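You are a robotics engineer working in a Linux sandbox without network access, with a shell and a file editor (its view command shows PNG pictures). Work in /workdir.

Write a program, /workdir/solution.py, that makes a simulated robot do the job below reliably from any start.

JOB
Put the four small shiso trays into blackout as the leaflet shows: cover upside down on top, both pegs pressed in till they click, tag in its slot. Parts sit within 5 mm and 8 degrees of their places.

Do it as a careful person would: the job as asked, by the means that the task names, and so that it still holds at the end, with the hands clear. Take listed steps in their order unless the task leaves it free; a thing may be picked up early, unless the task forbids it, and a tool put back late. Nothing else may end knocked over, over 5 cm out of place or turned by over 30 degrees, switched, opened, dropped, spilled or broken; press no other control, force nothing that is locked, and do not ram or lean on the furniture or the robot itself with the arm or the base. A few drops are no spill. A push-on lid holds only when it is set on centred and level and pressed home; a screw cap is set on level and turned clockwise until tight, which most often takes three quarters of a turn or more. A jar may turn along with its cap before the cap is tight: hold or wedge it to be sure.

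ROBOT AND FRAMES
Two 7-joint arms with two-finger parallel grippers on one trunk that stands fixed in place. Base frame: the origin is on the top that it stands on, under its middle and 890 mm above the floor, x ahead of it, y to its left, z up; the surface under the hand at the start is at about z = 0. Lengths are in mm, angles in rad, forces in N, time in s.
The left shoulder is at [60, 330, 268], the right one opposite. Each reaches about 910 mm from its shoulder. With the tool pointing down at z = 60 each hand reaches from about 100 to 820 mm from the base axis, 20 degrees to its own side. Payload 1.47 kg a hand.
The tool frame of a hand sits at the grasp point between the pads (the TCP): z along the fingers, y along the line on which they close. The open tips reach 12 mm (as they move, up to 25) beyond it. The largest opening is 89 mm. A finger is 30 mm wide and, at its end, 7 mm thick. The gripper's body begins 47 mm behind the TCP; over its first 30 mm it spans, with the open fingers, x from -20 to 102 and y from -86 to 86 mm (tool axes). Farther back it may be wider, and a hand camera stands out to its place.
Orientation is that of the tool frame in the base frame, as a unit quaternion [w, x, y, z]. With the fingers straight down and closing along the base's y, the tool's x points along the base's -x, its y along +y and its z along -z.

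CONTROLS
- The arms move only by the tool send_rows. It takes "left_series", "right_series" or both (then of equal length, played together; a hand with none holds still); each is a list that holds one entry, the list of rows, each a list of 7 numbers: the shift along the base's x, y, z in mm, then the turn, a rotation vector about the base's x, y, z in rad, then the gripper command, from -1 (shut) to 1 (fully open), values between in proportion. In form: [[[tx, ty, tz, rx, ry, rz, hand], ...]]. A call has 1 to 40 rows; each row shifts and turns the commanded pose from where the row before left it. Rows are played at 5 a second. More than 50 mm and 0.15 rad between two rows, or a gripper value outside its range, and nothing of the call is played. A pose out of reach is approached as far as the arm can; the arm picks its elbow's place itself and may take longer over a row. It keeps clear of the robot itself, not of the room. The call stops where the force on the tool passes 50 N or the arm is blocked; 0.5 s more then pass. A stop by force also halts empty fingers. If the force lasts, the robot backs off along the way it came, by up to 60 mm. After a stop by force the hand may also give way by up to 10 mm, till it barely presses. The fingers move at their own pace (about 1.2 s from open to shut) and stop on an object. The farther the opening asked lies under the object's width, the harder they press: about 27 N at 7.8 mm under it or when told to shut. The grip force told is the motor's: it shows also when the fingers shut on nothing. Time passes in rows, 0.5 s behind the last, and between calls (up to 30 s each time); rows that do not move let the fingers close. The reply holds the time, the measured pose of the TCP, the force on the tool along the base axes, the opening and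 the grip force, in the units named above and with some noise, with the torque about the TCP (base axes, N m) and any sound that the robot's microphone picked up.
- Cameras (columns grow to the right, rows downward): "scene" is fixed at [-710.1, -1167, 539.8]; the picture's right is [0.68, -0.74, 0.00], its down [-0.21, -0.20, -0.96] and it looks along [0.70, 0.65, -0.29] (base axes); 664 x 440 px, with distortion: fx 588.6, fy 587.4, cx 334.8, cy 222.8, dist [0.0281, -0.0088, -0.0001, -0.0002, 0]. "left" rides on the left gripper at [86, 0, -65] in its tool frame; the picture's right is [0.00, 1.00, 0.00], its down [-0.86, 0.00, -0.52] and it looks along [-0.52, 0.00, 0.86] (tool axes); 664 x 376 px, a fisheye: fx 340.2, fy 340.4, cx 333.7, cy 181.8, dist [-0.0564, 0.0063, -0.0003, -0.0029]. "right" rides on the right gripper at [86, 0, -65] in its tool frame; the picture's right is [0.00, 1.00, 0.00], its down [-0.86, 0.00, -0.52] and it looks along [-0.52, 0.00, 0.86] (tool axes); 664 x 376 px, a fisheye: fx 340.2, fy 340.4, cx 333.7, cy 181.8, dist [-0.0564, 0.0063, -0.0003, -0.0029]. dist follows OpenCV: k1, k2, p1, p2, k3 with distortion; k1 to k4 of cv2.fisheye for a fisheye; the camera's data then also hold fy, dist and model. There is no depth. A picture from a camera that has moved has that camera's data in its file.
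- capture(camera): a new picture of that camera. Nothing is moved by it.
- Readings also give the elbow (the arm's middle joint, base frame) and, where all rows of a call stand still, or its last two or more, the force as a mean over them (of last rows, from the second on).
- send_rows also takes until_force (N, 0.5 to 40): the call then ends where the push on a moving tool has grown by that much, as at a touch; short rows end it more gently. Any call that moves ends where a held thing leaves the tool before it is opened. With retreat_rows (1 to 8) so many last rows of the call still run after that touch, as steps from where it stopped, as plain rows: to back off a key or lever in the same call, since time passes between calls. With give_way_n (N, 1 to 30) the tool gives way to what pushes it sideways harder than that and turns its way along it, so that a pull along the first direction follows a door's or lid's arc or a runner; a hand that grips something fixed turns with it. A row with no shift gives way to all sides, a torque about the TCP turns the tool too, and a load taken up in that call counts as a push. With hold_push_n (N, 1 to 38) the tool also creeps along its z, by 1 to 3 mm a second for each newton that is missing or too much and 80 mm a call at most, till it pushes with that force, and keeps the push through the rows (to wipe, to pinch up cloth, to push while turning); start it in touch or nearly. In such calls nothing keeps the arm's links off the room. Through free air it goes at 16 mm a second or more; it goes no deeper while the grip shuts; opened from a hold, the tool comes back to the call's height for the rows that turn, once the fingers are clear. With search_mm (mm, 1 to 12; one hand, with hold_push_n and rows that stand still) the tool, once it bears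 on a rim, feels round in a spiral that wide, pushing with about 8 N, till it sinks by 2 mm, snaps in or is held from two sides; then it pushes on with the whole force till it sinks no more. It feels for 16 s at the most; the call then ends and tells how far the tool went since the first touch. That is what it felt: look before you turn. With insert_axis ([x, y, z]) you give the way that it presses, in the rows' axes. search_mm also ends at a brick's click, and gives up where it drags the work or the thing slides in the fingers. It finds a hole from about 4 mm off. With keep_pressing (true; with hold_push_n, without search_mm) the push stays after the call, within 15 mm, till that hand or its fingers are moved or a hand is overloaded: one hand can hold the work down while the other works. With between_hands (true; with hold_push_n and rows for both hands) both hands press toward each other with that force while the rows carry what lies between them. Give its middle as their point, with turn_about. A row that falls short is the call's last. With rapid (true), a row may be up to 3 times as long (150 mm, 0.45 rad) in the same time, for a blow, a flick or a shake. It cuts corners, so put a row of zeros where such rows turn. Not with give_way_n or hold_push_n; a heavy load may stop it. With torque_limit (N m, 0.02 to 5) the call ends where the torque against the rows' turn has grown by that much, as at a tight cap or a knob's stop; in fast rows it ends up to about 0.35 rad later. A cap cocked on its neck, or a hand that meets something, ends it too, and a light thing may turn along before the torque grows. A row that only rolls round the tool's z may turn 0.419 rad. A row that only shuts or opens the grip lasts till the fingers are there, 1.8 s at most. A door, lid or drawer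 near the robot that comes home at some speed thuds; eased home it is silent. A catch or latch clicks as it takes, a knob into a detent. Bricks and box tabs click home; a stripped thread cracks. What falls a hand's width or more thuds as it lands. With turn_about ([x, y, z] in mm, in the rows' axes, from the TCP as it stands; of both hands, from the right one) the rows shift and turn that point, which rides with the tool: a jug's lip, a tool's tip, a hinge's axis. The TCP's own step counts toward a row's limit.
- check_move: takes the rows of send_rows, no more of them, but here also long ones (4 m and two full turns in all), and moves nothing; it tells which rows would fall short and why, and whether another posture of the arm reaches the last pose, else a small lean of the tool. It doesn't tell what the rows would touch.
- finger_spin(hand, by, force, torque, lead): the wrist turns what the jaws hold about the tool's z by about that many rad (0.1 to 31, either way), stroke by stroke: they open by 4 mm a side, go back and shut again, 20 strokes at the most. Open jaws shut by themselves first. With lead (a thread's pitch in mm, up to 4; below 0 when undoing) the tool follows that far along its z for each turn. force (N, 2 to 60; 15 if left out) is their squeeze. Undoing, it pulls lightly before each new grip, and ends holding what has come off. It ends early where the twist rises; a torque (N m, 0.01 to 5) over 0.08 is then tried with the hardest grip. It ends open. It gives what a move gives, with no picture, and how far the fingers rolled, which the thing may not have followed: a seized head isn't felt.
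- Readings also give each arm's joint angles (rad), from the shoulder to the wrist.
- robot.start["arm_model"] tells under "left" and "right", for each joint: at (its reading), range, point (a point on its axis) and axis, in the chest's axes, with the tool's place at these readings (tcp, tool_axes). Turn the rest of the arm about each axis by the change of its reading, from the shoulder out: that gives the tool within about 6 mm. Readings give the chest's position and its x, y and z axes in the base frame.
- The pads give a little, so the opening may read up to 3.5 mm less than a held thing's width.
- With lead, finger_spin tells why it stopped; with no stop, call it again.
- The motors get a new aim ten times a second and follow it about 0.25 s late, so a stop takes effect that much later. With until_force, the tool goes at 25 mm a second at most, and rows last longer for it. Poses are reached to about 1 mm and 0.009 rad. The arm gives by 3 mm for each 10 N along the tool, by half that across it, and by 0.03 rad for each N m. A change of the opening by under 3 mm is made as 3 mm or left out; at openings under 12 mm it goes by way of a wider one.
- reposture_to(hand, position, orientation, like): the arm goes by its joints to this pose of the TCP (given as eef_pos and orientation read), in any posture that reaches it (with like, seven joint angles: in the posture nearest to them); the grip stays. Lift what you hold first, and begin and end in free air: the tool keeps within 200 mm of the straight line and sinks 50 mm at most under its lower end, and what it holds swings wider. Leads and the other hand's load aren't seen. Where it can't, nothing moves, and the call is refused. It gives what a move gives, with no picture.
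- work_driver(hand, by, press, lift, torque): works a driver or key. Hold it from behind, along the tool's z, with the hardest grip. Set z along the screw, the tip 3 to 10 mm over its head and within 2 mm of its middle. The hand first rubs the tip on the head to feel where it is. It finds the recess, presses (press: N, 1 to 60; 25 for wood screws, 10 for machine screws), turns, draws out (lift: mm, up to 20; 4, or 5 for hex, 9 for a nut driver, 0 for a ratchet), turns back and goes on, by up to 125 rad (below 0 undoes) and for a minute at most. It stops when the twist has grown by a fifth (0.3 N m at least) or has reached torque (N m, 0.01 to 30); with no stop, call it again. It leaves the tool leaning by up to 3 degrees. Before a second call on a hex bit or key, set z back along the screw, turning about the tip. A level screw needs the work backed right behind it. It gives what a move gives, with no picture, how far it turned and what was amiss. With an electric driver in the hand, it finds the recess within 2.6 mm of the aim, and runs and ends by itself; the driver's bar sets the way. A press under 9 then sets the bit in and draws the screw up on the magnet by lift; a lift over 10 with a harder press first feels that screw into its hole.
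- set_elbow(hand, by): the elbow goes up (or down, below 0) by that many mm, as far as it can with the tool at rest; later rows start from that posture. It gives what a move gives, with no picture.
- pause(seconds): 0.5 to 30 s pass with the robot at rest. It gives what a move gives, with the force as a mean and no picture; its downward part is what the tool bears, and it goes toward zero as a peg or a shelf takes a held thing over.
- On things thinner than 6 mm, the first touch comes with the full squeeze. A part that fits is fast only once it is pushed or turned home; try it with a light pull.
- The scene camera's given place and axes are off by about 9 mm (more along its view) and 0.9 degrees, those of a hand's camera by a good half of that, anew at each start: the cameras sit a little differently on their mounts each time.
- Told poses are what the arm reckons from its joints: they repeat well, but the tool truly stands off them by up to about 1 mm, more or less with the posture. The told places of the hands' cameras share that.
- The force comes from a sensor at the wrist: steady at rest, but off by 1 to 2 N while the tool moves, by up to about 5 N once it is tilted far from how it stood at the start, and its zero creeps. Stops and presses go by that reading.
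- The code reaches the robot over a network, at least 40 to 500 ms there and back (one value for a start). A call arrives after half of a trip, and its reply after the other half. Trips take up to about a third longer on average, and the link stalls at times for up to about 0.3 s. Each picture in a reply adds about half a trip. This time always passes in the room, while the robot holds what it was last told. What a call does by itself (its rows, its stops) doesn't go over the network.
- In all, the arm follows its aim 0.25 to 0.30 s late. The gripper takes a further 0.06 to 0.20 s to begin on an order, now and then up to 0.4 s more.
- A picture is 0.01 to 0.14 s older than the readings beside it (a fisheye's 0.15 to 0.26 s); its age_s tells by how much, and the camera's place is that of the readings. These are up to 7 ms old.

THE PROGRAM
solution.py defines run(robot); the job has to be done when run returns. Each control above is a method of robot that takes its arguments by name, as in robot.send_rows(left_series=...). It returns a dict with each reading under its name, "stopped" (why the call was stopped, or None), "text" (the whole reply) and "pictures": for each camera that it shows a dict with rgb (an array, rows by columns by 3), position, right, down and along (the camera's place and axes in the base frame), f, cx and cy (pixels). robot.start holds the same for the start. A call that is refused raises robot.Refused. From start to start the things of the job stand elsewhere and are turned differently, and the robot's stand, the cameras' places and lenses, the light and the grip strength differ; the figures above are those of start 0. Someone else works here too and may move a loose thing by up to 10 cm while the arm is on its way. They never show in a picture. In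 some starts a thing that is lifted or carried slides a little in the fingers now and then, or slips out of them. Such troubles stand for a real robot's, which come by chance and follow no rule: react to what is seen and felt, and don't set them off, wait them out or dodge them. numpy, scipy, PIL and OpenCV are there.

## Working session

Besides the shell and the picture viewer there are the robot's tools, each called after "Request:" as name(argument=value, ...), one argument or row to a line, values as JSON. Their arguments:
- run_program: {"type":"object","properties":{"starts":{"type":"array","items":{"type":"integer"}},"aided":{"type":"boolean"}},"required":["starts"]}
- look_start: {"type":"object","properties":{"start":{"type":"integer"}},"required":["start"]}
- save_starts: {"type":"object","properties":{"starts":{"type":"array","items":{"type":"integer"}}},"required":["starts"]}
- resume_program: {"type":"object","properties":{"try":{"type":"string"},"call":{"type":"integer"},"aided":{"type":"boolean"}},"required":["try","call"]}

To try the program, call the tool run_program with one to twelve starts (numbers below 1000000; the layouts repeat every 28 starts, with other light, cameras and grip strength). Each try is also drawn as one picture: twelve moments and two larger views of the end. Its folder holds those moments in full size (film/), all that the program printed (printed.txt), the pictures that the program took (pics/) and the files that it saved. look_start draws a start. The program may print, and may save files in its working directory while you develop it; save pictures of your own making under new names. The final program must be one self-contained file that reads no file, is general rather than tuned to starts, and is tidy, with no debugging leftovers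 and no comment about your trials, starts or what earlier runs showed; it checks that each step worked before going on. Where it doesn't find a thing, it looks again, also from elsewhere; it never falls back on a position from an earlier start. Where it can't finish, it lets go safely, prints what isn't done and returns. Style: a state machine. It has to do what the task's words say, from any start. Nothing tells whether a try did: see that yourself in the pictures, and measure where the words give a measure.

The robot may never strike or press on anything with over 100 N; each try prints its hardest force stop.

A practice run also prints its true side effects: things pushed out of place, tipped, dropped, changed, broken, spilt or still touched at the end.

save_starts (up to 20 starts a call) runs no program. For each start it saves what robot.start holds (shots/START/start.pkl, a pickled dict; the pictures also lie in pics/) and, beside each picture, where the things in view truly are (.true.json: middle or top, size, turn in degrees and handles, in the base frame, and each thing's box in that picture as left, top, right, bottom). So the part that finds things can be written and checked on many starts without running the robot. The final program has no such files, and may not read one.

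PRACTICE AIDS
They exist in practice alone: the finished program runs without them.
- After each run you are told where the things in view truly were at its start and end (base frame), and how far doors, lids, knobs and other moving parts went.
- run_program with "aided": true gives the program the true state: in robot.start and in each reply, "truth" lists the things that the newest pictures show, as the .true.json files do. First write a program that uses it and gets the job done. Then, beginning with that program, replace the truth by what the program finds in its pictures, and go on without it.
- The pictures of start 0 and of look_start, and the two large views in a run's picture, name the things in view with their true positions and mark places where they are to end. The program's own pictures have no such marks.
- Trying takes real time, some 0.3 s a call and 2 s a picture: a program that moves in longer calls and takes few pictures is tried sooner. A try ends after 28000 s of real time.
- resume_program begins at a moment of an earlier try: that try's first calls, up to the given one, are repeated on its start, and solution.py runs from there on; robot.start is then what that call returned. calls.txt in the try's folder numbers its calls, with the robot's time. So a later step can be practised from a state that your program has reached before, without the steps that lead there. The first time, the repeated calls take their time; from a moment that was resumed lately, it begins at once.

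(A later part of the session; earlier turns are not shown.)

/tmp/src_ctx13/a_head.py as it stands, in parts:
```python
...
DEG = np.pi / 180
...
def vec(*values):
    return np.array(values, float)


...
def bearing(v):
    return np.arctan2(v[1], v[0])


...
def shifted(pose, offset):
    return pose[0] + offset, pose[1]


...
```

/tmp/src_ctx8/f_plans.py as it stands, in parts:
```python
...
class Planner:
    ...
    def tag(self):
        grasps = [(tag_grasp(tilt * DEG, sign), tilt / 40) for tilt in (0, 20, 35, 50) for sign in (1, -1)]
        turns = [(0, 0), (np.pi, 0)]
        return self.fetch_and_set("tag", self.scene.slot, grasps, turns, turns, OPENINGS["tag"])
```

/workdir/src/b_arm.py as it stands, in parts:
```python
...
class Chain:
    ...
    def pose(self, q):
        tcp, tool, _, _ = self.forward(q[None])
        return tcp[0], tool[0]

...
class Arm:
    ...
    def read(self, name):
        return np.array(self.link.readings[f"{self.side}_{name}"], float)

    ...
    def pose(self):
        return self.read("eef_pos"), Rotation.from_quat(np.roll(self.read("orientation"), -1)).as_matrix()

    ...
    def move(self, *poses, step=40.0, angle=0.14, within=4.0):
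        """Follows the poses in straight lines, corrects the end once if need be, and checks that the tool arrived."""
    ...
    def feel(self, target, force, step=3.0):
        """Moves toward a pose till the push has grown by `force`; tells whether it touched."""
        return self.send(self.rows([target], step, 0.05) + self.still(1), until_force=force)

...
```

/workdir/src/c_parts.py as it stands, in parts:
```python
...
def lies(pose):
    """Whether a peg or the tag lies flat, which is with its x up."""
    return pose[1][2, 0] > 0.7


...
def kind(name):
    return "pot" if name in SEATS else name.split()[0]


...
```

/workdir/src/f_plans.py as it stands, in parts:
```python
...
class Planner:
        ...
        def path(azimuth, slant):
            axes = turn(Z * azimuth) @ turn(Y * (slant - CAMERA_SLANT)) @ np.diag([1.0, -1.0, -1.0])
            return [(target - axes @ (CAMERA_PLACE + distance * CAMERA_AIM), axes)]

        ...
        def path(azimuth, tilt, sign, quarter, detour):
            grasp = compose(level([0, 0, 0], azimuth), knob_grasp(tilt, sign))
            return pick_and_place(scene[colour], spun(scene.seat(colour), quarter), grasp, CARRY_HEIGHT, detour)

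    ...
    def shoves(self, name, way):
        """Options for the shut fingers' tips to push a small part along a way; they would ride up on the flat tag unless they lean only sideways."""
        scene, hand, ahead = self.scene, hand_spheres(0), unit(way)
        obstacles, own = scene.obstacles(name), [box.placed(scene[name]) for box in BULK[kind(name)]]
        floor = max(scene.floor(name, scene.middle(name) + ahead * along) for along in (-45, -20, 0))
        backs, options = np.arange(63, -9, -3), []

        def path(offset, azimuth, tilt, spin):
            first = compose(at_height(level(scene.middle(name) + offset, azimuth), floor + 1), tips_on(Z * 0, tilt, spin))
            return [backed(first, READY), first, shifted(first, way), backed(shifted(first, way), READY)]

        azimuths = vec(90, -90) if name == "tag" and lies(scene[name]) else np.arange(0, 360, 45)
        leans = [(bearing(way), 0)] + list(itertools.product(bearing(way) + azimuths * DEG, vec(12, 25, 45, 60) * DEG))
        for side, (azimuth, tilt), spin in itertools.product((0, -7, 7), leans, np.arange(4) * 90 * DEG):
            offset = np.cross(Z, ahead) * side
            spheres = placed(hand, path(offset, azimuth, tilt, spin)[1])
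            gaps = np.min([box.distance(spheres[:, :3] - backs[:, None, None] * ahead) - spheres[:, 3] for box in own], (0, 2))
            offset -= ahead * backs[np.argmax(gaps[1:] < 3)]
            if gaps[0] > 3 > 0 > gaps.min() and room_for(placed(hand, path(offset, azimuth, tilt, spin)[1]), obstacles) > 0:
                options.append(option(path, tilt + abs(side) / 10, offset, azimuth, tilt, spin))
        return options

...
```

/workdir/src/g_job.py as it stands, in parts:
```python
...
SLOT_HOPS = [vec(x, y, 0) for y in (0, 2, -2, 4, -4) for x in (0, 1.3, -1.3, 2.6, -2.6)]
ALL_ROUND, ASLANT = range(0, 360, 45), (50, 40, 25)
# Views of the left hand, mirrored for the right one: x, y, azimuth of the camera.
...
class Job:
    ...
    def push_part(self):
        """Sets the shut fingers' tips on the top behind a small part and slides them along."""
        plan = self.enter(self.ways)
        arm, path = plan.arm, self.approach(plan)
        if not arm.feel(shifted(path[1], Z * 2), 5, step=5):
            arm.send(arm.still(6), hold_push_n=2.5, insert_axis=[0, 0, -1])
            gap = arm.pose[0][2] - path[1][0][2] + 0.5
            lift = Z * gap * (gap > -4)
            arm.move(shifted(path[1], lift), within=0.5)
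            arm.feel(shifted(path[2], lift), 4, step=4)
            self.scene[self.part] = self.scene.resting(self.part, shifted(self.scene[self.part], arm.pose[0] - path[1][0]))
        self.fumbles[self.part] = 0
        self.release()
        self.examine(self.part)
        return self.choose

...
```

```bash
cd /workdir; cat src/c_parts.py; cat tools/trace.py tools/trace_eyes.py tools/dev.py
```

```text
# ---------------------------------------------------------------- the parts
# Watering tray ("tray") and cover: origin in the middle of the rim plane, z out of the open side,
# ears along y; the tray's slot lies toward +x. Small tray ("pot"): origin under its middle.
# Peg: origin under the head, z toward the head's top. Tag: origin at the stem's end, x across the plate.

BOARD_TOP = 8.0
TRAY_DEPTH, EAR_END, EAR_WIDTH, EAR_THICK, HOLE, SLOT = 40.0, 147.0, 25.5, 6.0, 134.0, 131.0
SEATS = {"orange": (1, -1), "blue": (1, 1), "purple": (-1, -1), "pink": (-1, 1)}
SEAT_OFFSET, SEAT_DEPTH = 54.8, 34.0
PEGS = ("peg 1", "peg 2")
PARTS = ("tray", *SEATS, "cover", *PEGS, "tag")
PIVOT, EAR_REACH = vec(0, HOLE, -EAR_THICK / 2), 8.0
KNOB_WIDTH, HEAD_WIDTH, HEAD_LENGTH, SHANK_LENGTH, PEG_PROUD = 18.0, 18.0, 18.0, 18.0, 8.0
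TAG_WIDTH, TAG_THICK, STEM_WIDTH, STEM_LENGTH, PLATE_MIDDLE = 46.0, 3.0, 9.5, 22.5, vec(1.5, 0, 36)
TURNED_OVER, LYING = (np.zeros(3), np.diag([-1.0, 1.0, -1.0])), np.column_stack([Z, -Y, X])
HEAD_MIDDLE = Z * HEAD_LENGTH / 2
TAG_CORNERS = [vec(0, y, z) for y in (-23, 0, 23) for z in (STEM_LENGTH, 50)] + [Z * 0]

COVER_SPHERES = np.array([(x, y, -20, 22) for x in np.linspace(-98, 98, 6) for y in np.linspace(-98, 98, 6)]
                         + [(0, HOLE, -3, 13), (0, -HOLE, -3, 13)])
POT_SPHERES = np.array([(x, y, 20, 20) for x in (-35, 0, 35) for y in (-35, 0, 35)], float)
PEG_SPHERES = np.array([(0, 0, -12, 6.0), (0, 0, 9, 9)])
TAG_SPHERES = np.array([(0, 0, 5, 5), (0, -14, 36, 10), (0, 14, 36, 10)], float)


def placed(spheres, pose):
    return np.column_stack([spheres[:, :3] @ pose[1].T + pose[0], spheres[:, 3]])


def spun(pose, angle):
    """The pose turned about its own z."""
    return pose[0], pose[1] @ turn(Z * angle)


def fingers_at(tip, along, closing, width):
    """The tool pose that has the finger tips at a point when they are `width` apart."""
    return tip - along * tip_length(width), tool_axes(along, closing)


def ear_grasp(angle, sign, reach=EAR_REACH, offset=6.0):
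    """Across the round ear at +y; set off the middle of the pads, it lets the cover turn from 35 to -90 degrees.

    At 0 the fingers point along the ear; at positive angles the wrist is on the open side."""
    along, across = -Y * np.cos(angle) - Z * np.sin(angle), Z * np.cos(angle) - Y * np.sin(angle)
    return fingers_at(PIVOT + along * reach + across * offset, along, X * sign, EAR_WIDTH)


def knob_grasp(tilt, sign):
    along = -Z * np.cos(tilt) - X * np.sin(tilt)
    return fingers_at(Z * 56 + along * (8 - 10 * np.sin(tilt)), along, Y * sign, KNOB_WIDTH)


def corner_grasp(corner, tilt, closing, width):
    """Fingers that lean by `tilt` toward +x, with the lower corner of their ends at a point."""
    along, across = -Z * np.cos(tilt) - X * np.sin(tilt), X * np.cos(tilt) - Z * np.sin(tilt)
    return fingers_at(corner - across * 15, along, closing, width)


def standing_peg_grasp(tilt, sign):
    return corner_grasp(vec(np.interp(tilt / DEG, [0, 45], [15, 5]), 0, 2.5), tilt, Y * sign, HEAD_WIDTH)


def lying_peg_grasp(tilt, sign):
    """Across the head of a peg whose x points up, with the fingers clear of the top under it."""
    return corner_grasp(vec(30 * np.cos(tilt) - 7.2, 0, np.interp(tilt / DEG, [32, 45], [10.5, 13]) - 30 * np.sin(tilt)), tilt, Y * sign, HEAD_WIDTH)


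def peg_outline(angle):
    """How far a lying peg reaches either way along a level line at `angle` to its cross direction."""
    reach = np.array([(y, z) for y in (-9, 9) for z in (0, HEAD_LENGTH)] + [(0, -SHANK_LENGTH)]) @ vec(np.cos(angle), np.sin(angle))
    return reach.min(), reach.max()


def peg_pinch(angle, offset, tilt, sign, height):
    """Fingers that close on a lying peg along such a line; `offset` sets them off sideways from the middle of its head."""
    closing, side = Y * np.cos(angle) + Z * np.sin(angle), Z * np.cos(angle) - Y * np.sin(angle)
    middle = closing * np.mean(peg_outline(angle)) + side * (side @ HEAD_MIDDLE)
    ground = middle - X * HEAD_WIDTH / 2, np.column_stack([-side, closing, X])
    return compose(ground, corner_grasp(vec(15 - tilt / DEG / 3 + offset, 0, height), tilt, Y * sign, HEAD_WIDTH))


def peg_lean(peg):
    """By how much a peg's point is raised from lying."""
    return -np.arcsin(np.clip(peg[1][2, 2], -1, 1))


def leaning(angle):
    """The turn about the middle of its head that raises the point of a lying peg."""
    return HEAD_MIDDLE - turn(-Y * angle) @ HEAD_MIDDLE, turn(-Y * angle)


def tips_on(point, tilt, spin):
    """Shut fingers that lean by `tilt` toward +x, turned about their length by `spin`, with their lowest edge at a point."""
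    axes = turn(Y * tilt) @ pointing_down(spin)
    return point - axes @ vec(*np.sign(axes[2, :2].round(3)) * [-15, -7], tip_length(0)), axes


def standing_tag_grasp(tilt, sign):
    """On the upper half of the plate, which stands clear of the cover's skirt."""
    corner = vec(np.interp(tilt / DEG, [0, 20, 62], [15, 10, -5]), 0, 37.5)
    return compose(level([0, 0, 0], 90 * DEG), corner_grasp(corner, tilt, Y * sign, 3))


def lying_tag_grasp(tilt, sign, height=37, width=TAG_WIDTH):
    """Across a tag whose x points up, with the fingers leaning toward its upper end, or away from that if `tilt` is negative."""
    ground = spun((vec(-TAG_THICK / 2, 0, height), LYING), np.pi * (tilt < 0))
    return compose(ground, corner_grasp(vec(0 if tilt else 15, 0, 0.2), abs(tilt), Y * sign, width))


def face_grasp(angle, sign):
    """On the faces of the tag's plate, from any side."""
    along = Y * np.cos(angle) + Z * np.sin(angle)
    return fingers_at(Z * PLATE_MIDDLE[2] - along * 5 * abs(along[1]), along, X * sign, TAG_THICK)


def raised(pivot, facing, angle, roll=0.0):
    """The cover held at `pivot`, turned by `angle` from open side up; half way its open side looks toward `facing`."""
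    ear = -facing * np.cos(angle) + Z * np.sin(angle)
    normal = facing * np.sin(angle) + Z * np.cos(angle)
    axes = np.column_stack([np.cross(ear, normal), ear, normal]) @ turn(Y * roll)
    return pivot - axes @ PIVOT, axes


def stands(pose):
    return pose[1][2, 2] > 0.5


def leans(pose):
    return abs(pose[1][2, 2]) < np.cos(6 * DEG)


def lies(pose):
    """Whether a peg or the tag lies flat, which is with its x up."""
    return pose[1][2, 0] > 0.7


def plate(tag):
    return tag[0] + tag[1][:, 2] * PLATE_MIDDLE[2]


def tag_at(middle, axes):
    return middle - axes[:, 2] * PLATE_MIDDLE[2], axes


def kind(name):
    return "pot" if name in SEATS else name.split()[0]


LEAFLET_LEAN = turn(Y * 28.3 * DEG)
SHELL = [Box((0, 0, -6), (240, 240, 12), 3), Box((0, 0, -14), (215, 215, 28), 6), Box((0, 0, -20), (209, 209, 40), 6)]
EARS = Box((0, 0, -3), (25, 292, 6))
BOARD = Box((0, 0, -4), (320, 920, 8))
SHELVES = [Box((620, y, 500), (500, 700, 1400)) for y in (-900, 900)]
BULK = {"unseen": [Box((450, 0, 130), (600, 2200, 300)), *[box.placed(level([320, 0, 0], 0)) for box in SHELVES]],
        "board": [BOARD, Box((-138, 285, 10), (24, 100, 22)), Box((-138, 400, 13), (20, 32, 26)), *SHELVES],
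        "leaflet": [Box(LEAFLET_LEAN @ vec(52, 0, 155), (120, 440, 320), 0, LEAFLET_LEAN)],
        "bottle": [Box((0, 0, 100), (104, 104, 280), 40)],
        "tray": SHELL, "cover": SHELL,
        "pot": [Box((0, 0, 22), (107, 107, 44), 8), Box((0, 0, 50), (18, 18, 26), 4)],
        "peg": [Box((0, 0, 9), (18, 18, 18), 5), Box((0, 0, -9), (8, 8, 18), 3)],
        "tag": [Box((0, 0, 36), (4, 46, 28)), Box((0, 0, 11), (4, 10, 22))]}

SMALL, BALANCE, TOP_END = {"peg": HEAD_WIDTH, "tag": TAG_THICK}, {"peg": 6.5, "tag": 33.0}, {"peg": HEAD_LENGTH, "tag": 50.0}
FOOT = {"tray": TRAY_DEPTH, "cover": TRAY_DEPTH, "board": BOARD_TOP}
# Tops that things lie on: whose it is, its middle, its half sides and the kinds that it bears.
TOPS = [("board", (0, 0, 0), (160, 460), ("tray", "cover", "pot", *SMALL)), ("board", (-138, 285, 20.5), (12, 50), SMALL),
        ("tray", (0, 0, -SEAT_DEPTH), (100, 100), ("pot",)), ("tray", (0, 0, 0), (100, 100), ("cover",)),
        ("cover", (0, 0, -TRAY_DEPTH), (103, 103), SMALL)]


class Scene(dict):
    """The pose of each thing as last seen, and where the parts belong."""

    def floor(self, name, point):
        """Height of the top on which a thing would lie at a point; parts count as lying on the board till that is found."""
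        heights = [BOARD_TOP if "board" not in self and name in ("tray", "cover", *SEATS) else 0.0]
        for other, middle, half, bears in TOPS:
            if other in self and kind(name) in bears:
                top, axes = compose(self[other], level(middle, 0))
                heights += [top[2]] * bool((np.abs((point - top) @ axes)[:2] < half).all())
        return max(heights)

    def resting(self, name, pose):
        """The nearest pose in which a thing lies flat on the top under it, or a small one stands in its hole."""
        (position, axes), small = pose, kind(name) in SMALL
        if small and abs(axes[2, 2]) < 0.7:
            along = unit(axes[:, 2] * [1, 1, 0])
            floor = self.floor(name, position + along * BALANCE[kind(name)])
            if name == "tag" and abs(axes[2, 1]) > 0.7:
                up = Z * np.sign(axes[2, 1])
                return at_height((position, np.column_stack([np.cross(up, along), up, along])), floor + TAG_WIDTH / 2)
            return at_height((position, np.column_stack([Z, np.cross(along, Z), along])), floor + SMALL[kind(name)] / 2)
        upright = level(position, yaw_of(pose))
        if axes[2, 2] < 0:
            return at_height((position, upright[1] @ np.diag([1.0, -1.0, -1.0])), self.floor(name, position) + TOP_END.get(kind(name), 0))
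        if name == "tag":
            return self.socket(pose) or at_height(upright, self.floor(name, position))
        if not small:
            return at_height(upright, self.floor(name, position) + FOOT.get(name, 0))
        hole = min((place(end)[0] for place in (self.rack, self.hole) for end in (1, -1)), key=lambda hole: np.linalg.norm(hole - position))
        if hole[2] > 45:
            return level([*hole[:2], np.clip(position[2], hole[2], hole[2] + PEG_PROUD)], 0)
        return level([*position[:2], hole[2]], 0)

    def middle(self, name):
        """Where the weight of a peg or the tag acts."""
        return self[name][0] + self[name][1][:, 2] * BALANCE[kind(name)]

    def ledge(self, name):
        """How high a corner of the lying tag is up on the edge of another top than that under its plate; 0 for a peg."""
        position, axes = self[name]
        corners = [position + axes @ corner for corner in TAG_CORNERS if name == "tag" and lies(self[name])]
        return max((self.floor(name, corner) - self.floor(name, self.middle(name)) for corner in corners), default=0)

    def seat(self, colour):
        return compose(self["tray"], level([*vec(*SEATS[colour]) * SEAT_OFFSET, -SEAT_DEPTH], 0))

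    def lid(self):
        return compose(self["tray"], TURNED_OVER)

    def hole(self, end):
        """The pose of a peg that is home; its x points away from the tray."""
        return compose(self["tray"], level([0, end * HOLE, EAR_THICK], end * 90 * DEG))

    def rack(self, end):
        """The pose of a peg in one of the two holes of the board's peg rack."""
        return compose(self["board"], level([-138, 285 + 30 * end, 21], 0))

    def holder(self):
        """The pose of the tag in the board's holder."""
        return compose(self["board"], level([-138.3, 400, 4], 0))

    def slot(self):
        return compose(self["tray"], level([SLOT, 0, -STEM_LENGTH], 0))

    def socket(self, tag):
        """The holder or the slot, if a tag with that pose stands in it."""
        return next((place for place in (self.holder(), self.slot()) if stands(tag) and np.linalg.norm(place[0] - tag[0]) < 15), None)

    def offset(self, name, place):
        """Where a part is in the frame of a place, and by how much it is tilted and turned against it."""
        position, axes = compose(inverse(place), self[name])
        return position, np.arccos(np.clip(axes[2, 2], -1, 1)), bearing(axes[:, 0])

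    def seated(self, colour):
        position, tilt, twist = self.offset(colour, self.seat(colour))
        return np.abs(position).max() < 3.5 and tilt < 4 * DEG and abs(wrap(twist, 90 * DEG)) < 5 * DEG

    def cover_hole(self, end):
        """The top of the hole in that ear of the laid cover which is nearer to the tray's."""
        holes = [self["cover"][0] + self["cover"][1] @ vec(0, y, -EAR_THICK) for y in (HOLE, -HOLE)]
        return min(holes, key=lambda hole: np.linalg.norm(hole - self.hole(end)[0]))

    def misfit(self, end):
        """How far that hole of the cover lies beside the tray's."""
        return np.linalg.norm((self.cover_hole(end) - self.hole(end)[0])[:2])

    def covered(self, slack):
        """Whether the cover lies upside down on the tray, with its holes on average within `slack` of the tray's."""
        position, tilt, _ = self.offset("cover", self.lid())
        return tilt < 6 * DEG and abs(position[2]) < 9 and self.misfit(1) + self.misfit(-1) < 2 * slack

    def peg_in(self, place):
        """The peg that stands in a hole, if there is one."""
        for name in filter(self.get, PEGS):
            position, tilt, _ = self.offset(name, place)
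            if np.linalg.norm(position[:2]) < 10 and position[2] < 24 and tilt < 25 * DEG:
                return name
        return None

    def tagged(self):
        position, tilt, twist = self.offset("tag", self.slot())
        return np.abs(position).max() < 4 and tilt < 8 * DEG and abs(wrap(twist, np.pi)) < 8 * DEG

    def fittings(self):
        """The board's boxes without the board itself."""
        return [box.placed(self["board"]) for box in BULK["board"] if box is not BOARD]

    def obstacles(self, *without):
        """Boxes for all things but the named ones; "ears" names the ears of tray and cover."""
        ears = [] if "ears" in without else [EARS]
        return [box.placed(self[name]) for name in self if name not in without
                for box in BULK[kind(name)] + (ears if name in ("tray", "cover") else [])]

import builtins
_log=open('log.txt','w')
def print(*a,**k):
    builtins.print(*a,file=_log,flush=True)
    if a and isinstance(a[0],str) and not a[0].startswith((' ','==','DROP')) and not a[0].endswith(': test'): builtins.print(' '.join(map(str,a))[:110])
def traced(job):
    link=job.link; oc=link.call; cpu=[time.process_time()]
    def call(name,**k):
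        h=k.get('hand') or ('left' if 'left_series' in k else 'right'); arm=link.arms[h]; q0=arm.posture; t0=link.readings['t']+time.process_time()-cpu[0]
        try: return oc(name,**k)
        except Unreachable as e:
            print('      REFUSED',name,h,q0,k.get('like') and np.array(k['like']),e); name='pause'; raise
        finally:
            r=link.readings; cpu[0]=time.process_time()
            extra=[l.replace("the force on the tool changed by as much as was asked; the commanded pose now lies on the row's line, as far along as the tool got",'TOUCH') for l in r['text'].split('\n') if not l.startswith(('left_','right_','t:','chest','left joints','right joints','stops so far','head pan'))]
            if name=='reposture_to': print('      GLIDE',h,round(r['t']-t0,2),round(np.abs(arm.posture-q0).max(),2),round(np.abs(arm.posture-k['like']).max(),2),q0.round(2).tolist(),arm.posture.round(2).tolist())
            if name!='pause' and (extra or 'until_force' in k or name=='send_rows' and np.abs(arm.force).max()>5):
                print('     ',name,h,k.get('until_force',''),r['t'],r[h+'_eef_pos'],'F',r[h+'_wrist_force'],'w',r[h+'_gripper_width'],extra)
    link.call=call
    for nm in ('survey','calibrate','seat_pot','check_pots','lay_cover','shift_cover','place_peg','shift_part','place_tag','peg_to_rack','peg_to_tray','press_peg','insert_tag','check_all','recover','seek','gauge_hang','find_again','push_part'):
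        def wrap_(f,nm=nm):
            def g(*a,**k):
                print('==',nm,job.part,link.readings['t'],*([a[0][0]] if nm in('seek',) else []))
                r=f(*a,**k)
                if nm=='gauge_hang': print('    hang',r)
                return r
            g.__name__=nm; return g
        if hasattr(job,nm): setattr(job,nm,wrap_(getattr(job,nm)))
    oe=job.enter
    def enter(plans):
        p=oe(plans); print('   plan',p.arm.side,round(p.cost,1),'tilt',round(np.arccos(min(1,-p.path[min(1,len(p.path)-1)][1][2,2]))/DEG),'args',[np.round(np.array(a,float),2).tolist() for b in getattr(p.choice,'arguments',()) for a in (b[:10]+b[11:] if isinstance(b,Flip) else [b[0]] if isinstance(b,tuple) else [b])]); return p
    job.enter=enter
    return job
def run(robot):
    traced(Job(robot)).run()

TRUE_NAME={'tray':'watering','cover':'cover','tag':'crop tag','board':'board','pot':'shiso','peg':'rim peg','leaflet':'leaflet','bottle':'bottle'}
_caps=[0]; _ctx={}
_op=Eyes.picture
def _picture(s,arm):
    s.link.rest(); r=s.link.robot.capture(camera=arm.side); _caps[0]+=1
    pickle.dump(dict(pictures=r['pictures'],truth=r.get('truth'),state={k:v for k,v in s.link.readings.items() if k not in('truth','pictures')},names=_ctx.get('names',()),held=_ctx.get('held'),prior=dict(s.scene),asked=arm.asked,mounts=dict(s.mounts)),open(f'cap_{_caps[0]:03d}.pkl','wb'))
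    _ctx['truth']=r.get('truth')
    return View(r['pictures'][arm.side],arm,s.mounts)
Eyes.picture=_picture
def _desc(s,n):
    p=s.scene[n]; out=f'{n} {p[0].round(1).tolist()} yaw {yaw_of(p)/DEG:.0f} tilt {np.arccos(np.clip(p[1][2,2],-1,1))/DEG:.0f}'
    k=kind(n); c=[t for t in _ctx.get('truth') or [] if TRUE_NAME.get(k,'?') in t['name'] and 'trigger' not in t['name']]
    if c and k not in('leaflet','bottle','board'):
        mid=p[0]+p[1]@{'tray':vec(9,0,-20)}.get(k,Z*{'pot':31.5,'tag':25,'cover':-20}.get(k,0))
        t=min(c,key=lambda t:np.linalg.norm(t['centre']-mid)); out+=f' ERR {(mid-t["centre"]).round(1).tolist()} ttilt {t["tilt"]}'
    return out
_or=Eyes.review
def _review(s,arm,names,held):
    _ctx.update(names=names,held=held); _ctx['in']=1; before=dict(s.scene); t=time.process_time()
    missed=_or(s,arm,names,held); _ctx.update(names=(),held=None); _ctx['in']=0
    for n in s.scene:
        d=np.linalg.norm(s.scene[n][0]-before[n][0])
        if n in names or n==held or d>4 or n in missed: print(f'   see {_caps[0]}','MISSED'*(n in missed),_desc(s,n),f'moved {d:.1f}')
    if time.process_time()-t>3: print('   slow',round(time.process_time()-t,1))
    return missed
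Eyes.review=_review
_oa=Eyes.accept
def _accept(s,name,seen):
    ok=_oa(s,name,seen)
    if not _ctx.get('in'): print(f'   found {_caps[0]}',ok,round(merit(seen),2),seen.count,_desc(s,name) if ok else name)
    return ok
Eyes.accept=_accept


# ---- dev helpers
import pickle, time
np.set_printoptions(suppress=True,precision=2,linewidth=200)
def truth(link,name):
    return [t for t in link.readings['truth'] if name in t['name'] and 'trigger' not in t['name']]
def tshow(link,*names):
    for n in names:
        for a in truth(link,n): print('   TRUE',a['name'],a['centre'],a['yaw'],a['tilt'],a['foot_top_z'])
def show(arm,tag=''):
    r=arm.link.readings;h=arm.side
    snd=[l for l in r['text'].split('\n') if 'sound' in l or 'click' in l or 'thud' in l]
    print(tag,h,r['t'],r[h+'_eef_pos'],r['stopped'],'F',r[h+'_wrist_force'],'M',r[h+'_moment'],'w',r[h+'_gripper_width'],r[h+'_finger_force'],'q',np.round(r[h+'_joint angles'],2).tolist(),snd)
_n=[0]
def snap(link,cam,name=None):
    link.call('pause',seconds=.5)
    r=link.robot.capture(camera=cam); r['state']=link.readings; _n[0]+=1
    pickle.dump(r,open(f'cap_{name or _n[0]}.pkl','wb'))
    if 'truth' in r: link.readings=dict(link.readings,truth=r['truth'])
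    return r
def true_pose(t,flipped=False):
    n,c,y=t['name'],np.array(t['centre'],float),t['yaw']*DEG
    if 'watering' in n: return level(c-heading(y-90*DEG)*9+Z*20,y-90*DEG)
    if 'cover' in n: return compose(level(c-Z*20,y-90*DEG),TURNED_OVER) if t['tilt']>90 or flipped else level(c+Z*20,y-90*DEG)
    if 'shiso' in n: return level([c[0],c[1],c[2]-31.5],y)
    if 'tag' in n: return level(c-Z*25,y-90*DEG)
    if 'board' in n: return level([c[0],c[1],8],y+90*DEG)
    if 'leaflet' in n: return level((c-heading(y+90*DEG)*97)*[1,1,0],y+90*DEG)
    if 'bottle' in n: return level(c*[1,1,0],0)
    if 'peg' in n:
        if t['tilt']<30: return level(c,y)
        a=heading(y+90*DEG); return c,np.column_stack([Z,np.cross(a,Z),a])
def true_scene(link):
    s=Scene(); T=lambda n:truth(link,n)
    for k,n in (('tray','watering'),('cover','cover'),('tag','crop tag'),('board','board')): s[k]=true_pose(T(n)[0])
    s.update(zip(PEGS,[true_pose(t) for t in T('rim peg')]))
    s.update(zip(('pink','purple','orange','blue'),sorted([true_pose(t) for t in T('shiso')],key=lambda p:(p[0][0]>380,p[0][1]))))
    s['leaflet']=true_pose(T('leaflet')[0]); s['bottle']=true_pose(T('bottle')[0])
    return s
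```

```bash
cd /workdir; ls runs | tail -8; sed -n 1,80p runs/056*/log.txt | cut -c1-220
```

```text
052_start114
052_start115
052_start116
052_start117
053_start115
054_start115
055_start114
056_start114
== push_part tag 1214.4
      GLIDE left 0.87 0.0 0.02 [0.59, -0.73, -1.31, 1.7, -0.68, 1.58, -1.21] [0.59, -0.73, -1.31, 1.7, -0.68, 1.58, -1.21]
      GLIDE right 1.39 0.44 0.09 [1.14, -0.46, -0.15, 2.56, 0.26, 0.68, -0.76] [1.23, -0.02, -0.01, 2.47, 0.0, 0.69, -1.05]
   plan right 1.0 tilt 0 args [[-23.01, -19.25, 0.0], 0.7, 0.0, 4.71]
   see 1  board [319.2, -142.6, 8.0] yaw -1 tilt 0 moved 0.6
   see 1  tag [251.5, 80.5, 9.4] yaw 42 tilt 89 ERR [1.0, -0.3, -0.3] ttilt 90 moved 0.5
      send_rows right 6 1226.2 [200.6, 44.7, 58.9] F [-0.3, 0.3, 0.2] w 0.0 []
      send_rows right 5 1230.7 [200.0, 44.5, 36.2] F [-0.2, 0.3, 0.1] w 0.0 []
      send_rows right 4 1236.6 [200.8, 44.3, 32.4] F [0.7, 0.3, 1.1] w 0.0 ['stopped in row 2 (right hand): TOUCH']
      GLIDE left 0.87 0.0 0.02 [0.59, -0.73, -1.31, 1.7, -0.68, 1.58, -1.22] [0.59, -0.73, -1.31, 1.7, -0.68, 1.58, -1.22]
      GLIDE right 1.19 0.27 0.04 [1.19, -0.01, 0.02, 2.47, 0.01, 0.68, -1.07] [1.32, -0.28, -0.21, 2.53, -0.01, 0.67, -0.8]
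      GLIDE right 1.2 0.27 0.04 [1.32, -0.28, -0.21, 2.53, -0.01, 0.67, -0.8] [1.49, -0.53, -0.48, 2.58, -0.02, 0.66, -0.53]
   plan right 0.2 tilt 25 args [1.57, 0.0]
   see 2  tag [251.1, 81.0, 9.5] yaw 64 tilt 90 ERR [-0.2, -0.1, -0.5] ttilt 90 moved 1.2
R az 0 [  0. 270.] [35. 29.  0.] tag [0. 0. 0.]
== push_part tag 1248.0
      GLIDE left 1.15 0.0 0.02 [0.59, -0.73, -1.31, 1.7, -0.68, 1.58, -1.22] [0.59, -0.73, -1.31, 1.7, -0.68, 1.58, -1.22]
      GLIDE right 1.49 0.52 0.03 [1.48, -0.53, -0.47, 2.58, -0.02, 0.65, -0.53] [1.25, -0.28, -0.13, 2.54, 0.01, 0.66, -0.01]
      GLIDE right 1.6 0.54 0.15 [1.25, -0.28, -0.13, 2.54, 0.01, 0.66, -0.01] [1.22, -0.04, 0.0, 2.5, -0.0, 0.68, 0.52]
   plan right 1.1 tilt 0 args [[-29.91, -25.03, 0.0], 0.7, 0.0, 3.14]
   see 3  board [319.0, -143.6, 8.0] yaw -1 tilt 0 moved 0.9
   see 3  tag [251.4, 80.5, 10.1] yaw -141 tilt 91 ERR [0.1, -0.5, -0.2] ttilt 90 moved 0.8
      send_rows right 6 1262.2 [193.1, 38.0, 58.7] F [-0.2, 0.2, 0.0] w 0.0 []
      send_rows right 5 1266.7 [193.4, 38.1, 36.1] F [-0.4, 0.1, 0.0] w 0.0 []
      send_rows right 4 1272.3 [193.7, 38.2, 32.6] F [0.2, 0.2, 0.6] w 0.0 ['stopped in row 2 (right hand): TOUCH']
      GLIDE left 0.87 0.0 0.02 [0.59, -0.73, -1.31, 1.7, -0.68, 1.58, -1.22] [0.59, -0.73, -1.31, 1.7, -0.68, 1.58, -1.22]
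      GLIDE right 1.19 0.25 0.01 [1.19, -0.04, 0.04, 2.5, 0.0, 0.67, 0.53] [1.01, -0.29, 0.21, 2.56, 0.01, 0.65, 0.48]
      GLIDE right 1.2 0.25 0.01 [1.01, -0.29, 0.21, 2.56, 0.01, 0.65, 0.48] [0.86, -0.53, 0.38, 2.61, 0.01, 0.63, 0.43]
   plan right 0.1 tilt 25 args [0.79, 0.0]
   see 4  tag [251.1, 81.0, 9.5] yaw 152 tilt 90 ERR [-0.2, 0.0, -0.5] ttilt 90 moved 0.9
R az 0 [  0. 180.] [35. 29.  0.] tag [-0.  0. -0.]
== push_part tag 1282.4
      GLIDE left 1.02 0.0 0.02 [0.59, -0.73, -1.31, 1.7, -0.68, 1.58, -1.22] [0.59, -0.73, -1.31, 1.7, -0.68, 1.58, -1.22]
      GLIDE right 1.29 0.39 0.02 [0.86, -0.53, 0.38, 2.61, 0.01, 0.63, 0.43] [0.96, -0.14, 0.39, 2.38, -0.21, 0.88, 0.73]
      GLIDE right 1.3 0.39 0.01 [0.96, -0.14, 0.39, 2.38, -0.21, 0.88, 0.73] [1.08, 0.25, 0.38, 2.15, -0.45, 1.12, 1.04]
   plan right 1.4 tilt 25 args [[-27.63, -23.08, 0.0], 2.27, 0.44, 1.57]
   see 5  board [318.7, -142.7, 8.0] yaw -1 tilt 0 moved 0.9
   see 5  tag [250.7, 81.2, 10.1] yaw 164 tilt 90 ERR [-0.5, 0.0, -0.0] ttilt 90 moved 0.7
      send_rows right 6 1294.8 [185.6, 50.5, 57.6] F [0.1, 0.1, 0.1] w 0.0 []
      send_rows right 5 1299.3 [192.5, 43.6, 37.1] F [0.1, 0.3, 0.2] w 0.0 []
      send_rows right 4 1305.0 [196.2, 46.3, 31.9] F [0.1, -0.8, 1.4] w 0.0 ['stopped in row 3 (right hand): TOUCH']
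      GLIDE left 1.05 0.0 0.02 [0.59, -0.73, -1.31, 1.7, -0.68, 1.58, -1.22] [0.59, -0.73, -1.31, 1.7, -0.68, 1.58, -1.22]
      GLIDE right 1.29 0.37 0.04 [1.07, 0.25, 0.38, 2.15, -0.45, 1.1, 1.03] [1.16, -0.11, 0.19, 2.37, -0.4, 0.88, 0.86]
      GLIDE right 1.4 0.36 0.05 [1.16, -0.11, 0.19, 2.37, -0.4, 0.88, 0.86] [1.26, -0.48, -0.02, 2.59, -0.33, 0.66, 0.68]
   plan right 0.2 tilt 25 args [0.79, 0.0]
   see 6  tag [253.3, 84.4, 9.5] yaw 4 tilt 90 ERR [0.5, -0.5, -0.5] ttilt 90 moved 1.5
R az 90 [25. 90.] [35. 29.  0.] tag [3. 2. 0.]
== push_part tag 1316.9
      GLIDE left 1.11 0.0 0.02 [0.59, -0.73, -1.31, 1.7, -0.68, 1.58, -1.22] [0.59, -0.73, -1.31, 1.7, -0.68, 1.58, -1.22]
      GLIDE right 1.29 0.36 0.09 [1.27, -0.47, -0.03, 2.58, -0.32, 0.66, 0.68] [1.25, -0.11, 0.21, 2.44, -0.57, 0.92, 0.84]
      GLIDE right 1.5 0.37 0.04 [1.25, -0.11, 0.21, 2.44, -0.57, 0.92, 0.84] [1.36, 0.26, 0.31, 2.31, -0.85, 1.19, 1.04]
   plan right 2.7 tilt 45 args [[-9.89, -47.49, -0.0], 2.79, 0.79, 1.57]
   see 7  board [319.1, -142.7, 8.0] yaw -1 tilt 0 moved 0.4
   see 7  tag [253.3, 84.4, 9.7] yaw 40 tilt 90 ERR [0.6, -0.5, -0.1] ttilt 90 moved 0.3
      send_rows right 6 1329.7 [189.0, 28.8, 48.4] F [0.1, 0.0, 0.3] w 0.0 []
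      send_rows right 5 1334.2 [204.0, 22.6, 32.7] F [0.0, -0.2, 0.2] w 0.0 []
      send_rows right 4 1341.0 [213.0, 44.3, 29.3] F [0.2, -0.1, 0.2] w 0.0 ['stopped in row 8 (right hand): TOUCH']
      GLIDE left 0.89 0.0 0.02 [0.59, -0.73, -1.31, 1.7, -0.68, 1.58, -1.22] [0.59, -0.73, -1.31, 1.7, -0.68, 1.58, -1.22]
      GLIDE right 1.29 0.35 0.08 [1.35, 0.32, 0.31, 2.23, -0.87, 1.2, 1.02] [1.17, -0.03, 0.27, 2.37, -0.56, 0.92, 0.82]
      GLIDE right 1.3 0.36 0.04 [1.17, -0.03, 0.27, 2.37, -0.56, 0.92, 0.82] [1.12, -0.39, 0.11, 2.52, -0.25, 0.62, 0.62]
   plan right 0.2 tilt 25 args [0.79, 0.0]
   see 8  tag [253.7, 106.8, 8.3] yaw 122 tilt 89 ERR [0.3, -0.2, -1.3] ttilt 90 moved 8.5
R az 90 [45. 90.] [15. 42.  0.] tag [ 5. 17. -1.]
== push_part tag 1352.8
      GLIDE left 1.07 0.0 0.02 [0.59, -0.73, -1.31, 1.7, -0.68, 1.58, -1.22] [0.59, -0.73, -1.31, 1.7, -0.68, 1.58, -1.22]
      GLIDE right 1.59 0.66 0.09 [1.13, -0.39, 0.11, 2.52, -0.24, 0.63, 0.62] [1.4, -0.02, -0.1, 2.29, -0.21, 0.86, -0.04]
      GLIDE right 1.7 0.66 0.06 [1.4, -0.02, -0.1, 2.29, -0.21, 0.86, -0.04] [1.8, 0.32, -0.42, 2.06, -0.21, 1.1, -0.7]
   plan right 1.6 tilt 25 args [[-21.81, -15.91, 0.0], 2.2, 0.44, 3.14]
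   see 9  board [319.1, -142.6, 8.0] yaw -1 tilt 0 moved 0.1
   see 9  tag [255.2, 106.5, 9.5] yaw 124 tilt 90 ERR [1.8, -0.4, -0.5] ttilt 90 moved 2.0
      send_rows right 6 1367.4 [205.5, 72.8, 59.5] F [0.1, 0.4, 0.2] w 0.0 []
      send_rows right 5 1371.9 [211.9, 64.2, 40.0] F [-0.1, 0.2, 0.1] w 0.0 []
      send_rows right 4 1379.2 [238.9, 83.2, 36.4] F [0.4, 0.2, 0.1] w 0.0 ['stopped in row 11 (right hand): TOUCH']
      GLIDE left 0.86 0.0 0.02 [0.59, -0.73, -1.31, 1.7, -0.68, 1.58, -1.22] [0.59, -0.73, -1.31, 1.7, -0.68, 1.58, -1.22]
      GLIDE right 1.49 0.34 0.06 [1.7, 0.39, -0.37, 1.96, -0.21, 1.11, -0.75] [1.57, 0.06, -0.4, 2.18, 0.02, 0.88, -0.74]
      GLIDE right 1.3 0.34 0.03 [1.57, 0.06, -0.4, 2.18, 0.02, 0.88, -0.74] [1.29, -0.29, -0.28, 2.42, 0.26, 0.64, -0.75]
   plan right 0.2 tilt 25 args [1.57, 0.0]
   see 10  tag [279.7, 129.2, 9.3] yaw 97 tilt 90 ERR [0.0, -0.5, -0.6] ttilt 90 moved 4.5
R az 90 [ 25. 180.] [36. 27.  0.] tag [26. 23.  1.]
== push_part tag 1391.0
```

```bash
cd /workdir; python3 - <<'E'
import re
p='src/g_job.py'; s=open(p).read()
s=s.replace('''            gap = arm.pose[0][2] - path[1][0][2] + 0.5
            lift = Z * gap * (gap > -4)
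            arm.move(shifted(path[1], lift), within=0.5)
            arm.feel(shifted(path[2], lift), 4, step=4)
''','''            gap = arm.pose[0][2] - path[1][0][2]
            lift = Z * (gap * (gap > -4) + SKIM[kind(self.part)])
            arm.move(shifted(path[1], lift), within=0.5)
            arm.feel(shifted(path[2], lift), 6, step=4)
''')
s=s.replace('''ALL_ROUND, ASLANT =''','''# How high over the top the finger tips go that push a small part.
SKIM = {"peg": 2.5, "tag": 1.3}
ALL_ROUND, ASLANT =''')
open(p,'w').write(s)
E
tools/mk.sh tools/trace.py tools/trace_eyes.py tools/exp_push.py
```

```text
(no output)
```

Request:
resume_program(
  try="052_start114",
  call=675,
  aided=true,
)

```text
start 114: the program ran to its end; ended at 1609 s after 246 calls; force stops 0; side effects: none; picture: runs/057_start114/film.png
truly, at the start (base frame, mm): square watering tray middle [325.0, -123.0, 28.0], turned -91.0 degrees; small shiso tray middle [342.0, 289.0, 40.0], turned 4.0 degrees; small shiso tray middle [420.0, 111.0, 40.0], turned -1.0 degrees; small shiso tray middle [282.0, 113.0, 40.0], turned 90.0 degrees; small shiso tray middle [501.0, 285.0, 38.0], turned 14.0 degrees; square cover tray middle [369.0, -529.0, 28.0], turned -180.0 degrees; crop tag middle [186.0, 259.0, 37.0], turned -91.0 degrees; rim peg middle [185.0, 174.0, 29.0], turned -91.0 degrees; rim peg middle [148.0, 121.0, 9.0], turned -179.0 degrees; misting bottle trigger middle [269.0, 408.0, 184.0], turned to -0.0 degrees (shut 0.0, open 20.0); misting bottle middle [239.0, 413.0, 114.0], turned 170.0 degrees; blackout leaflet middle [595.0, -150.0, 133.0], turned -90.0 degrees; tray work board middle [318.0, -143.0, 17.0], turned -91.0 degrees
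truly, at the end (base frame, mm): square watering tray middle [326.0, -122.0, 28.0], turned -91.0 degrees; square cover tray middle [336.0, -123.0, 68.0], turned -91.0 degrees; crop tag middle [369.0, 181.0, 10.0], turned 123.0 degrees; rim peg middle [334.0, -257.0, 55.0], turned 10.0 degrees; rim peg middle [337.0, 11.0, 54.0], turned 63.0 degrees; misting bottle trigger middle [269.0, 408.0, 184.0], turned to -0.0 degrees (shut 0.0, open 20.0); misting bottle middle [239.0, 413.0, 114.0], turned 170.0 degrees
truly, parts that move: misting bottle trigger turns from 0 (shut) to 20 (open) degrees: -0 at the start, -0 to -0 on the way, -0 at the end
R az 0 [  0. 270.] [35. 29.  0.] tag [-0. -0. -0.]
R az 0 [  0. 180.] [35. 29.  0.] tag [29. 26. -0.]
R az 90 [25. 90.] [35. 28.  0.] tag [31. 27.  0.]
R az -90 [ 45. 270.] [-7. 44.  0.] tag [ 1.  0. -0.]
R az -90 [25.  0.] [35. 28.  0.] tag [30. 29.  0.]
R az -90 [45.  0.] [37. 25.  0.] tag [7. 6. 0.]
R az -90 [12. 90.] [38. 24.  0.] tag [ 6.  3. -0.]
R az -90 [ 45. 270.] [20. 40.  0.] tag [0. 0. 0.]
R az 0 [ 0. 90.] [38. 24.  0.] tag [ 0.  0. -0.]
R az 0 [0. 0.] [38. 24.  0.] tag [35. 21.  0.]
```

```bash
cd /workdir; grep -E "^R az|send_rows" runs/057*/log.txt | cut -c1-200
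```

```text
      send_rows right 6 1226.5 [200.3, 44.4, 58.2] F [-0.3, 0.4, -0.2] w 0.0 []
      send_rows right 5 1228.4 [200.6, 44.4, 35.5] F [-0.4, 0.3, 0.2] w 0.0 []
      send_rows right 6 1234.4 [207.3, 52.2, 35.5] F [1.0, 0.5, 2.1] w 0.0 ['stopped in row 5 (right hand): TOUCH']
R az 0 [  0. 270.] [35. 29.  0.] tag [-0. -0. -0.]
      send_rows right 6 1258.5 [193.0, 38.2, 58.2] F [-0.2, 0.0, -0.1] w 0.0 []
      send_rows right 5 1263.0 [193.2, 37.4, 36.2] F [-0.4, 0.3, 0.1] w 0.0 []
      send_rows right 6 1270.8 [227.9, 67.6, 33.7] F [-0.3, 0.3, -0.1] w 0.0 []
R az 0 [  0. 180.] [35. 29.  0.] tag [29. 26. -0.]
      send_rows right 6 1293.7 [214.2, 77.0, 56.4] F [0.2, 0.2, 0.1] w 0.0 []
      send_rows right 5 1298.4 [221.9, 68.9, 36.1] F [0.0, 0.2, 0.1] w 0.0 []
      send_rows right 6 1306.2 [255.6, 98.3, 32.8] F [0.1, -0.2, 0.0] w 0.0 []
R az 90 [25. 90.] [35. 28.  0.] tag [31. 27.  0.]
      send_rows left 6 1343.3 [320.8, 74.2, 49.3] F [-1.2, 0.5, 1.1] w 0.0 []
      send_rows left 5 1347.8 [303.5, 71.6, 32.9] F [-1.2, 0.4, 1.0] w 0.0 []
      send_rows left 6 1355.6 [297.8, 115.1, 32.2] F [-1.2, 0.2, 1.0] w 0.0 []
R az -90 [ 45. 270.] [-7. 44.  0.] tag [ 1.  0. -0.]
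      send_rows right 6 1396.2 [266.5, 93.6, 60.4] F [-0.6, 0.4, -0.2] w 0.0 []
      send_rows right 5 1400.7 [260.8, 102.0, 40.1] F [-0.6, 0.3, 0.0] w 0.0 []
      send_rows right  1402.6 [260.3, 102.0, 36.4] F [-1.8, -1.6, 5.1] w 0.0 []
      send_rows right 6 1408.5 [295.6, 130.5, 36.8] F [-0.8, 0.2, -0.4] w 0.0 []
R az -90 [25.  0.] [35. 28.  0.] tag [30. 29.  0.]
      send_rows right 6 1430.5 [299.2, 114.5, 54.6] F [-0.7, 0.6, -0.2] w 0.0 []
      send_rows right 5 1432.5 [289.2, 129.5, 38.7] F [-0.9, 0.3, -0.1] w 0.0 []
      send_rows right 6 1438.9 [305.1, 138.9, 38.7] F [0.5, -0.1, 2.2] w 0.0 ['stopped in row 7 (right hand): TOUCH']
R az -90 [45.  0.] [37. 25.  0.] tag [7. 6. 0.]
      send_rows left 6 1472.2 [288.9, 127.3, 60.0] F [-0.9, -0.5, 0.1] w 0.0 []
      send_rows left 5 1476.7 [288.0, 131.7, 36.5] F [-0.8, -0.5, 0.2] w 0.0 []
      send_rows left 6 1482.8 [295.1, 137.1, 33.9] F [-0.7, -0.4, 0.1] w 0.0 ['stopped in row 5 (left hand): TOUCH']
R az -90 [12. 90.] [38. 24.  0.] tag [ 6.  3. -0.]
      send_rows left 6 1511.2 [336.2, 107.2, 49.0] F [-1.2, -0.2, 0.7] w 0.0 []
      send_rows left 5 1515.7 [321.0, 114.5, 33.7] F [-1.1, 0.1, 0.9] w 0.0 []
      send_rows left 6 1523.5 [341.2, 154.6, 32.3] F [-1.3, 0.0, 0.9] w 0.0 []
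R az -90 [ 45. 270.] [20. 40.  0.] tag [0. 0. 0.]
      send_rows left 6 1553.5 [300.8, 138.1, 58.0] F [-0.5, -0.5, -0.1] w 0.0 []
      send_rows left 5 1558.0 [300.9, 138.5, 35.6] F [-0.8, -0.6, 0.1] w 0.0 []
      send_rows left 6 1564.0 [307.3, 141.8, 35.0] F [0.1, -1.3, 2.6] w 0.0 ['stopped in row 4 (left hand): TOUCH']
R az 0 [ 0. 90.] [38. 24.  0.] tag [ 0.  0. -0.]
      send_rows left 6 1587.5 [296.3, 136.4, 58.4] F [-0.5, -0.6, -0.1] w 0.0 []
      send_rows left 5 1589.4 [296.0, 135.7, 35.8] F [-0.9, -0.6, 0.1] w 0.0 []
      send_rows left 6 1597.2 [334.7, 159.9, 33.6] F [-0.9, -0.6, -0.2] w 0.0 []
R az 0 [0. 0.] [38. 24.  0.] tag [35. 21.  0.]
```

```bash
cd /workdir; python3 - <<'E'
p='src/f_plans.py'; s=open(p).read()
old=s[s.index('        azimuths = vec(90, -90) if name == "tag"'):s.index('            offset = np.cross(Z, ahead) * side')]
new='''        if name == "tag" and lies(scene[name]):
            leans = [(0, 0, 0), (0, 0, 180), *itertools.product((90, -90), [25], (90, 270))]
        else:
            leans = [*itertools.product([0], [0], range(0, 360, 90)), *itertools.product(range(0, 360, 45), (12, 25, 45, 60), range(0, 360, 90))]
        for side, (azimuth, tilt, spin) in itertools.product((0, -7, 7), vec(*leans) * DEG + X * bearing(way)):
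'''
s=s.replace(old,new)
s=s.replace('''"""Options for the shut fingers' tips to push a small part along a way; they would ride up on the flat tag unless they lean only sideways."""''','''"""Options for the shut fingers' tips to push a small part along a way; only their narrow side does not ride up on the flat tag."""''')
open(p,'w').write(s)
E
sed -n '/def shoves/,/return options/p' src/f_plans.py; tools/mk.sh tools/trace.py tools/trace_eyes.py; cat tools/verdict.py
```

```text
    def shoves(self, name, way):
        """Options for the shut fingers' tips to push a small part along a way; only their narrow side does not ride up on the flat tag."""
        scene, hand, ahead = self.scene, hand_spheres(0), unit(way)
        obstacles, own = scene.obstacles(name), [box.placed(scene[name]) for box in BULK[kind(name)]]
        floor = max(scene.floor(name, scene.middle(name) + ahead * along) for along in (-45, -20, 0))
        backs, options = np.arange(63, -9, -3), []

        def path(offset, azimuth, tilt, spin):
            first = compose(at_height(level(scene.middle(name) + offset, azimuth), floor + 1), tips_on(Z * 0, tilt, spin))
            return [backed(first, READY), first, shifted(first, way), backed(shifted(first, way), READY)]

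        if name == "tag" and lies(scene[name]):
            leans = [(0, 0, 0), (0, 0, 180), *itertools.product((90, -90), [25], (90, 270))]
        else:
            leans = [*itertools.product([0], [0], range(0, 360, 90)), *itertools.product(range(0, 360, 45), (12, 25, 45, 60), range(0, 360, 90))]
        for side, (azimuth, tilt, spin) in itertools.product((0, -7, 7), vec(*leans) * DEG + X * bearing(way)):
            offset = np.cross(Z, ahead) * side
            spheres = placed(hand, path(offset, azimuth, tilt, spin)[1])
            gaps = np.min([box.distance(spheres[:, :3] - backs[:, None, None] * ahead) - spheres[:, 3] for box in own], (0, 2))
            offset -= ahead * backs[np.argmax(gaps[1:] < 3)]
            if gaps[0] > 3 > 0 > gaps.min() and room_for(placed(hand, path(offset, azimuth, tilt, spin)[1]), obstacles) > 0:
                options.append(option(path, tilt + abs(side) / 10, offset, azimuth, tilt, spin))
        return options
"""short verdict for runs: python3 tools/verdict.py 044"""
import glob,sys,re
for d in sorted(glob.glob(f'/workdir/runs/{sys.argv[1]}_start*'),key=lambda d:int(d.split('start')[1])):
    print(d.split('/')[-1],' | '.join(l.strip()[:60] for l in open(d+'/printed.txt') if l.strip()))
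```

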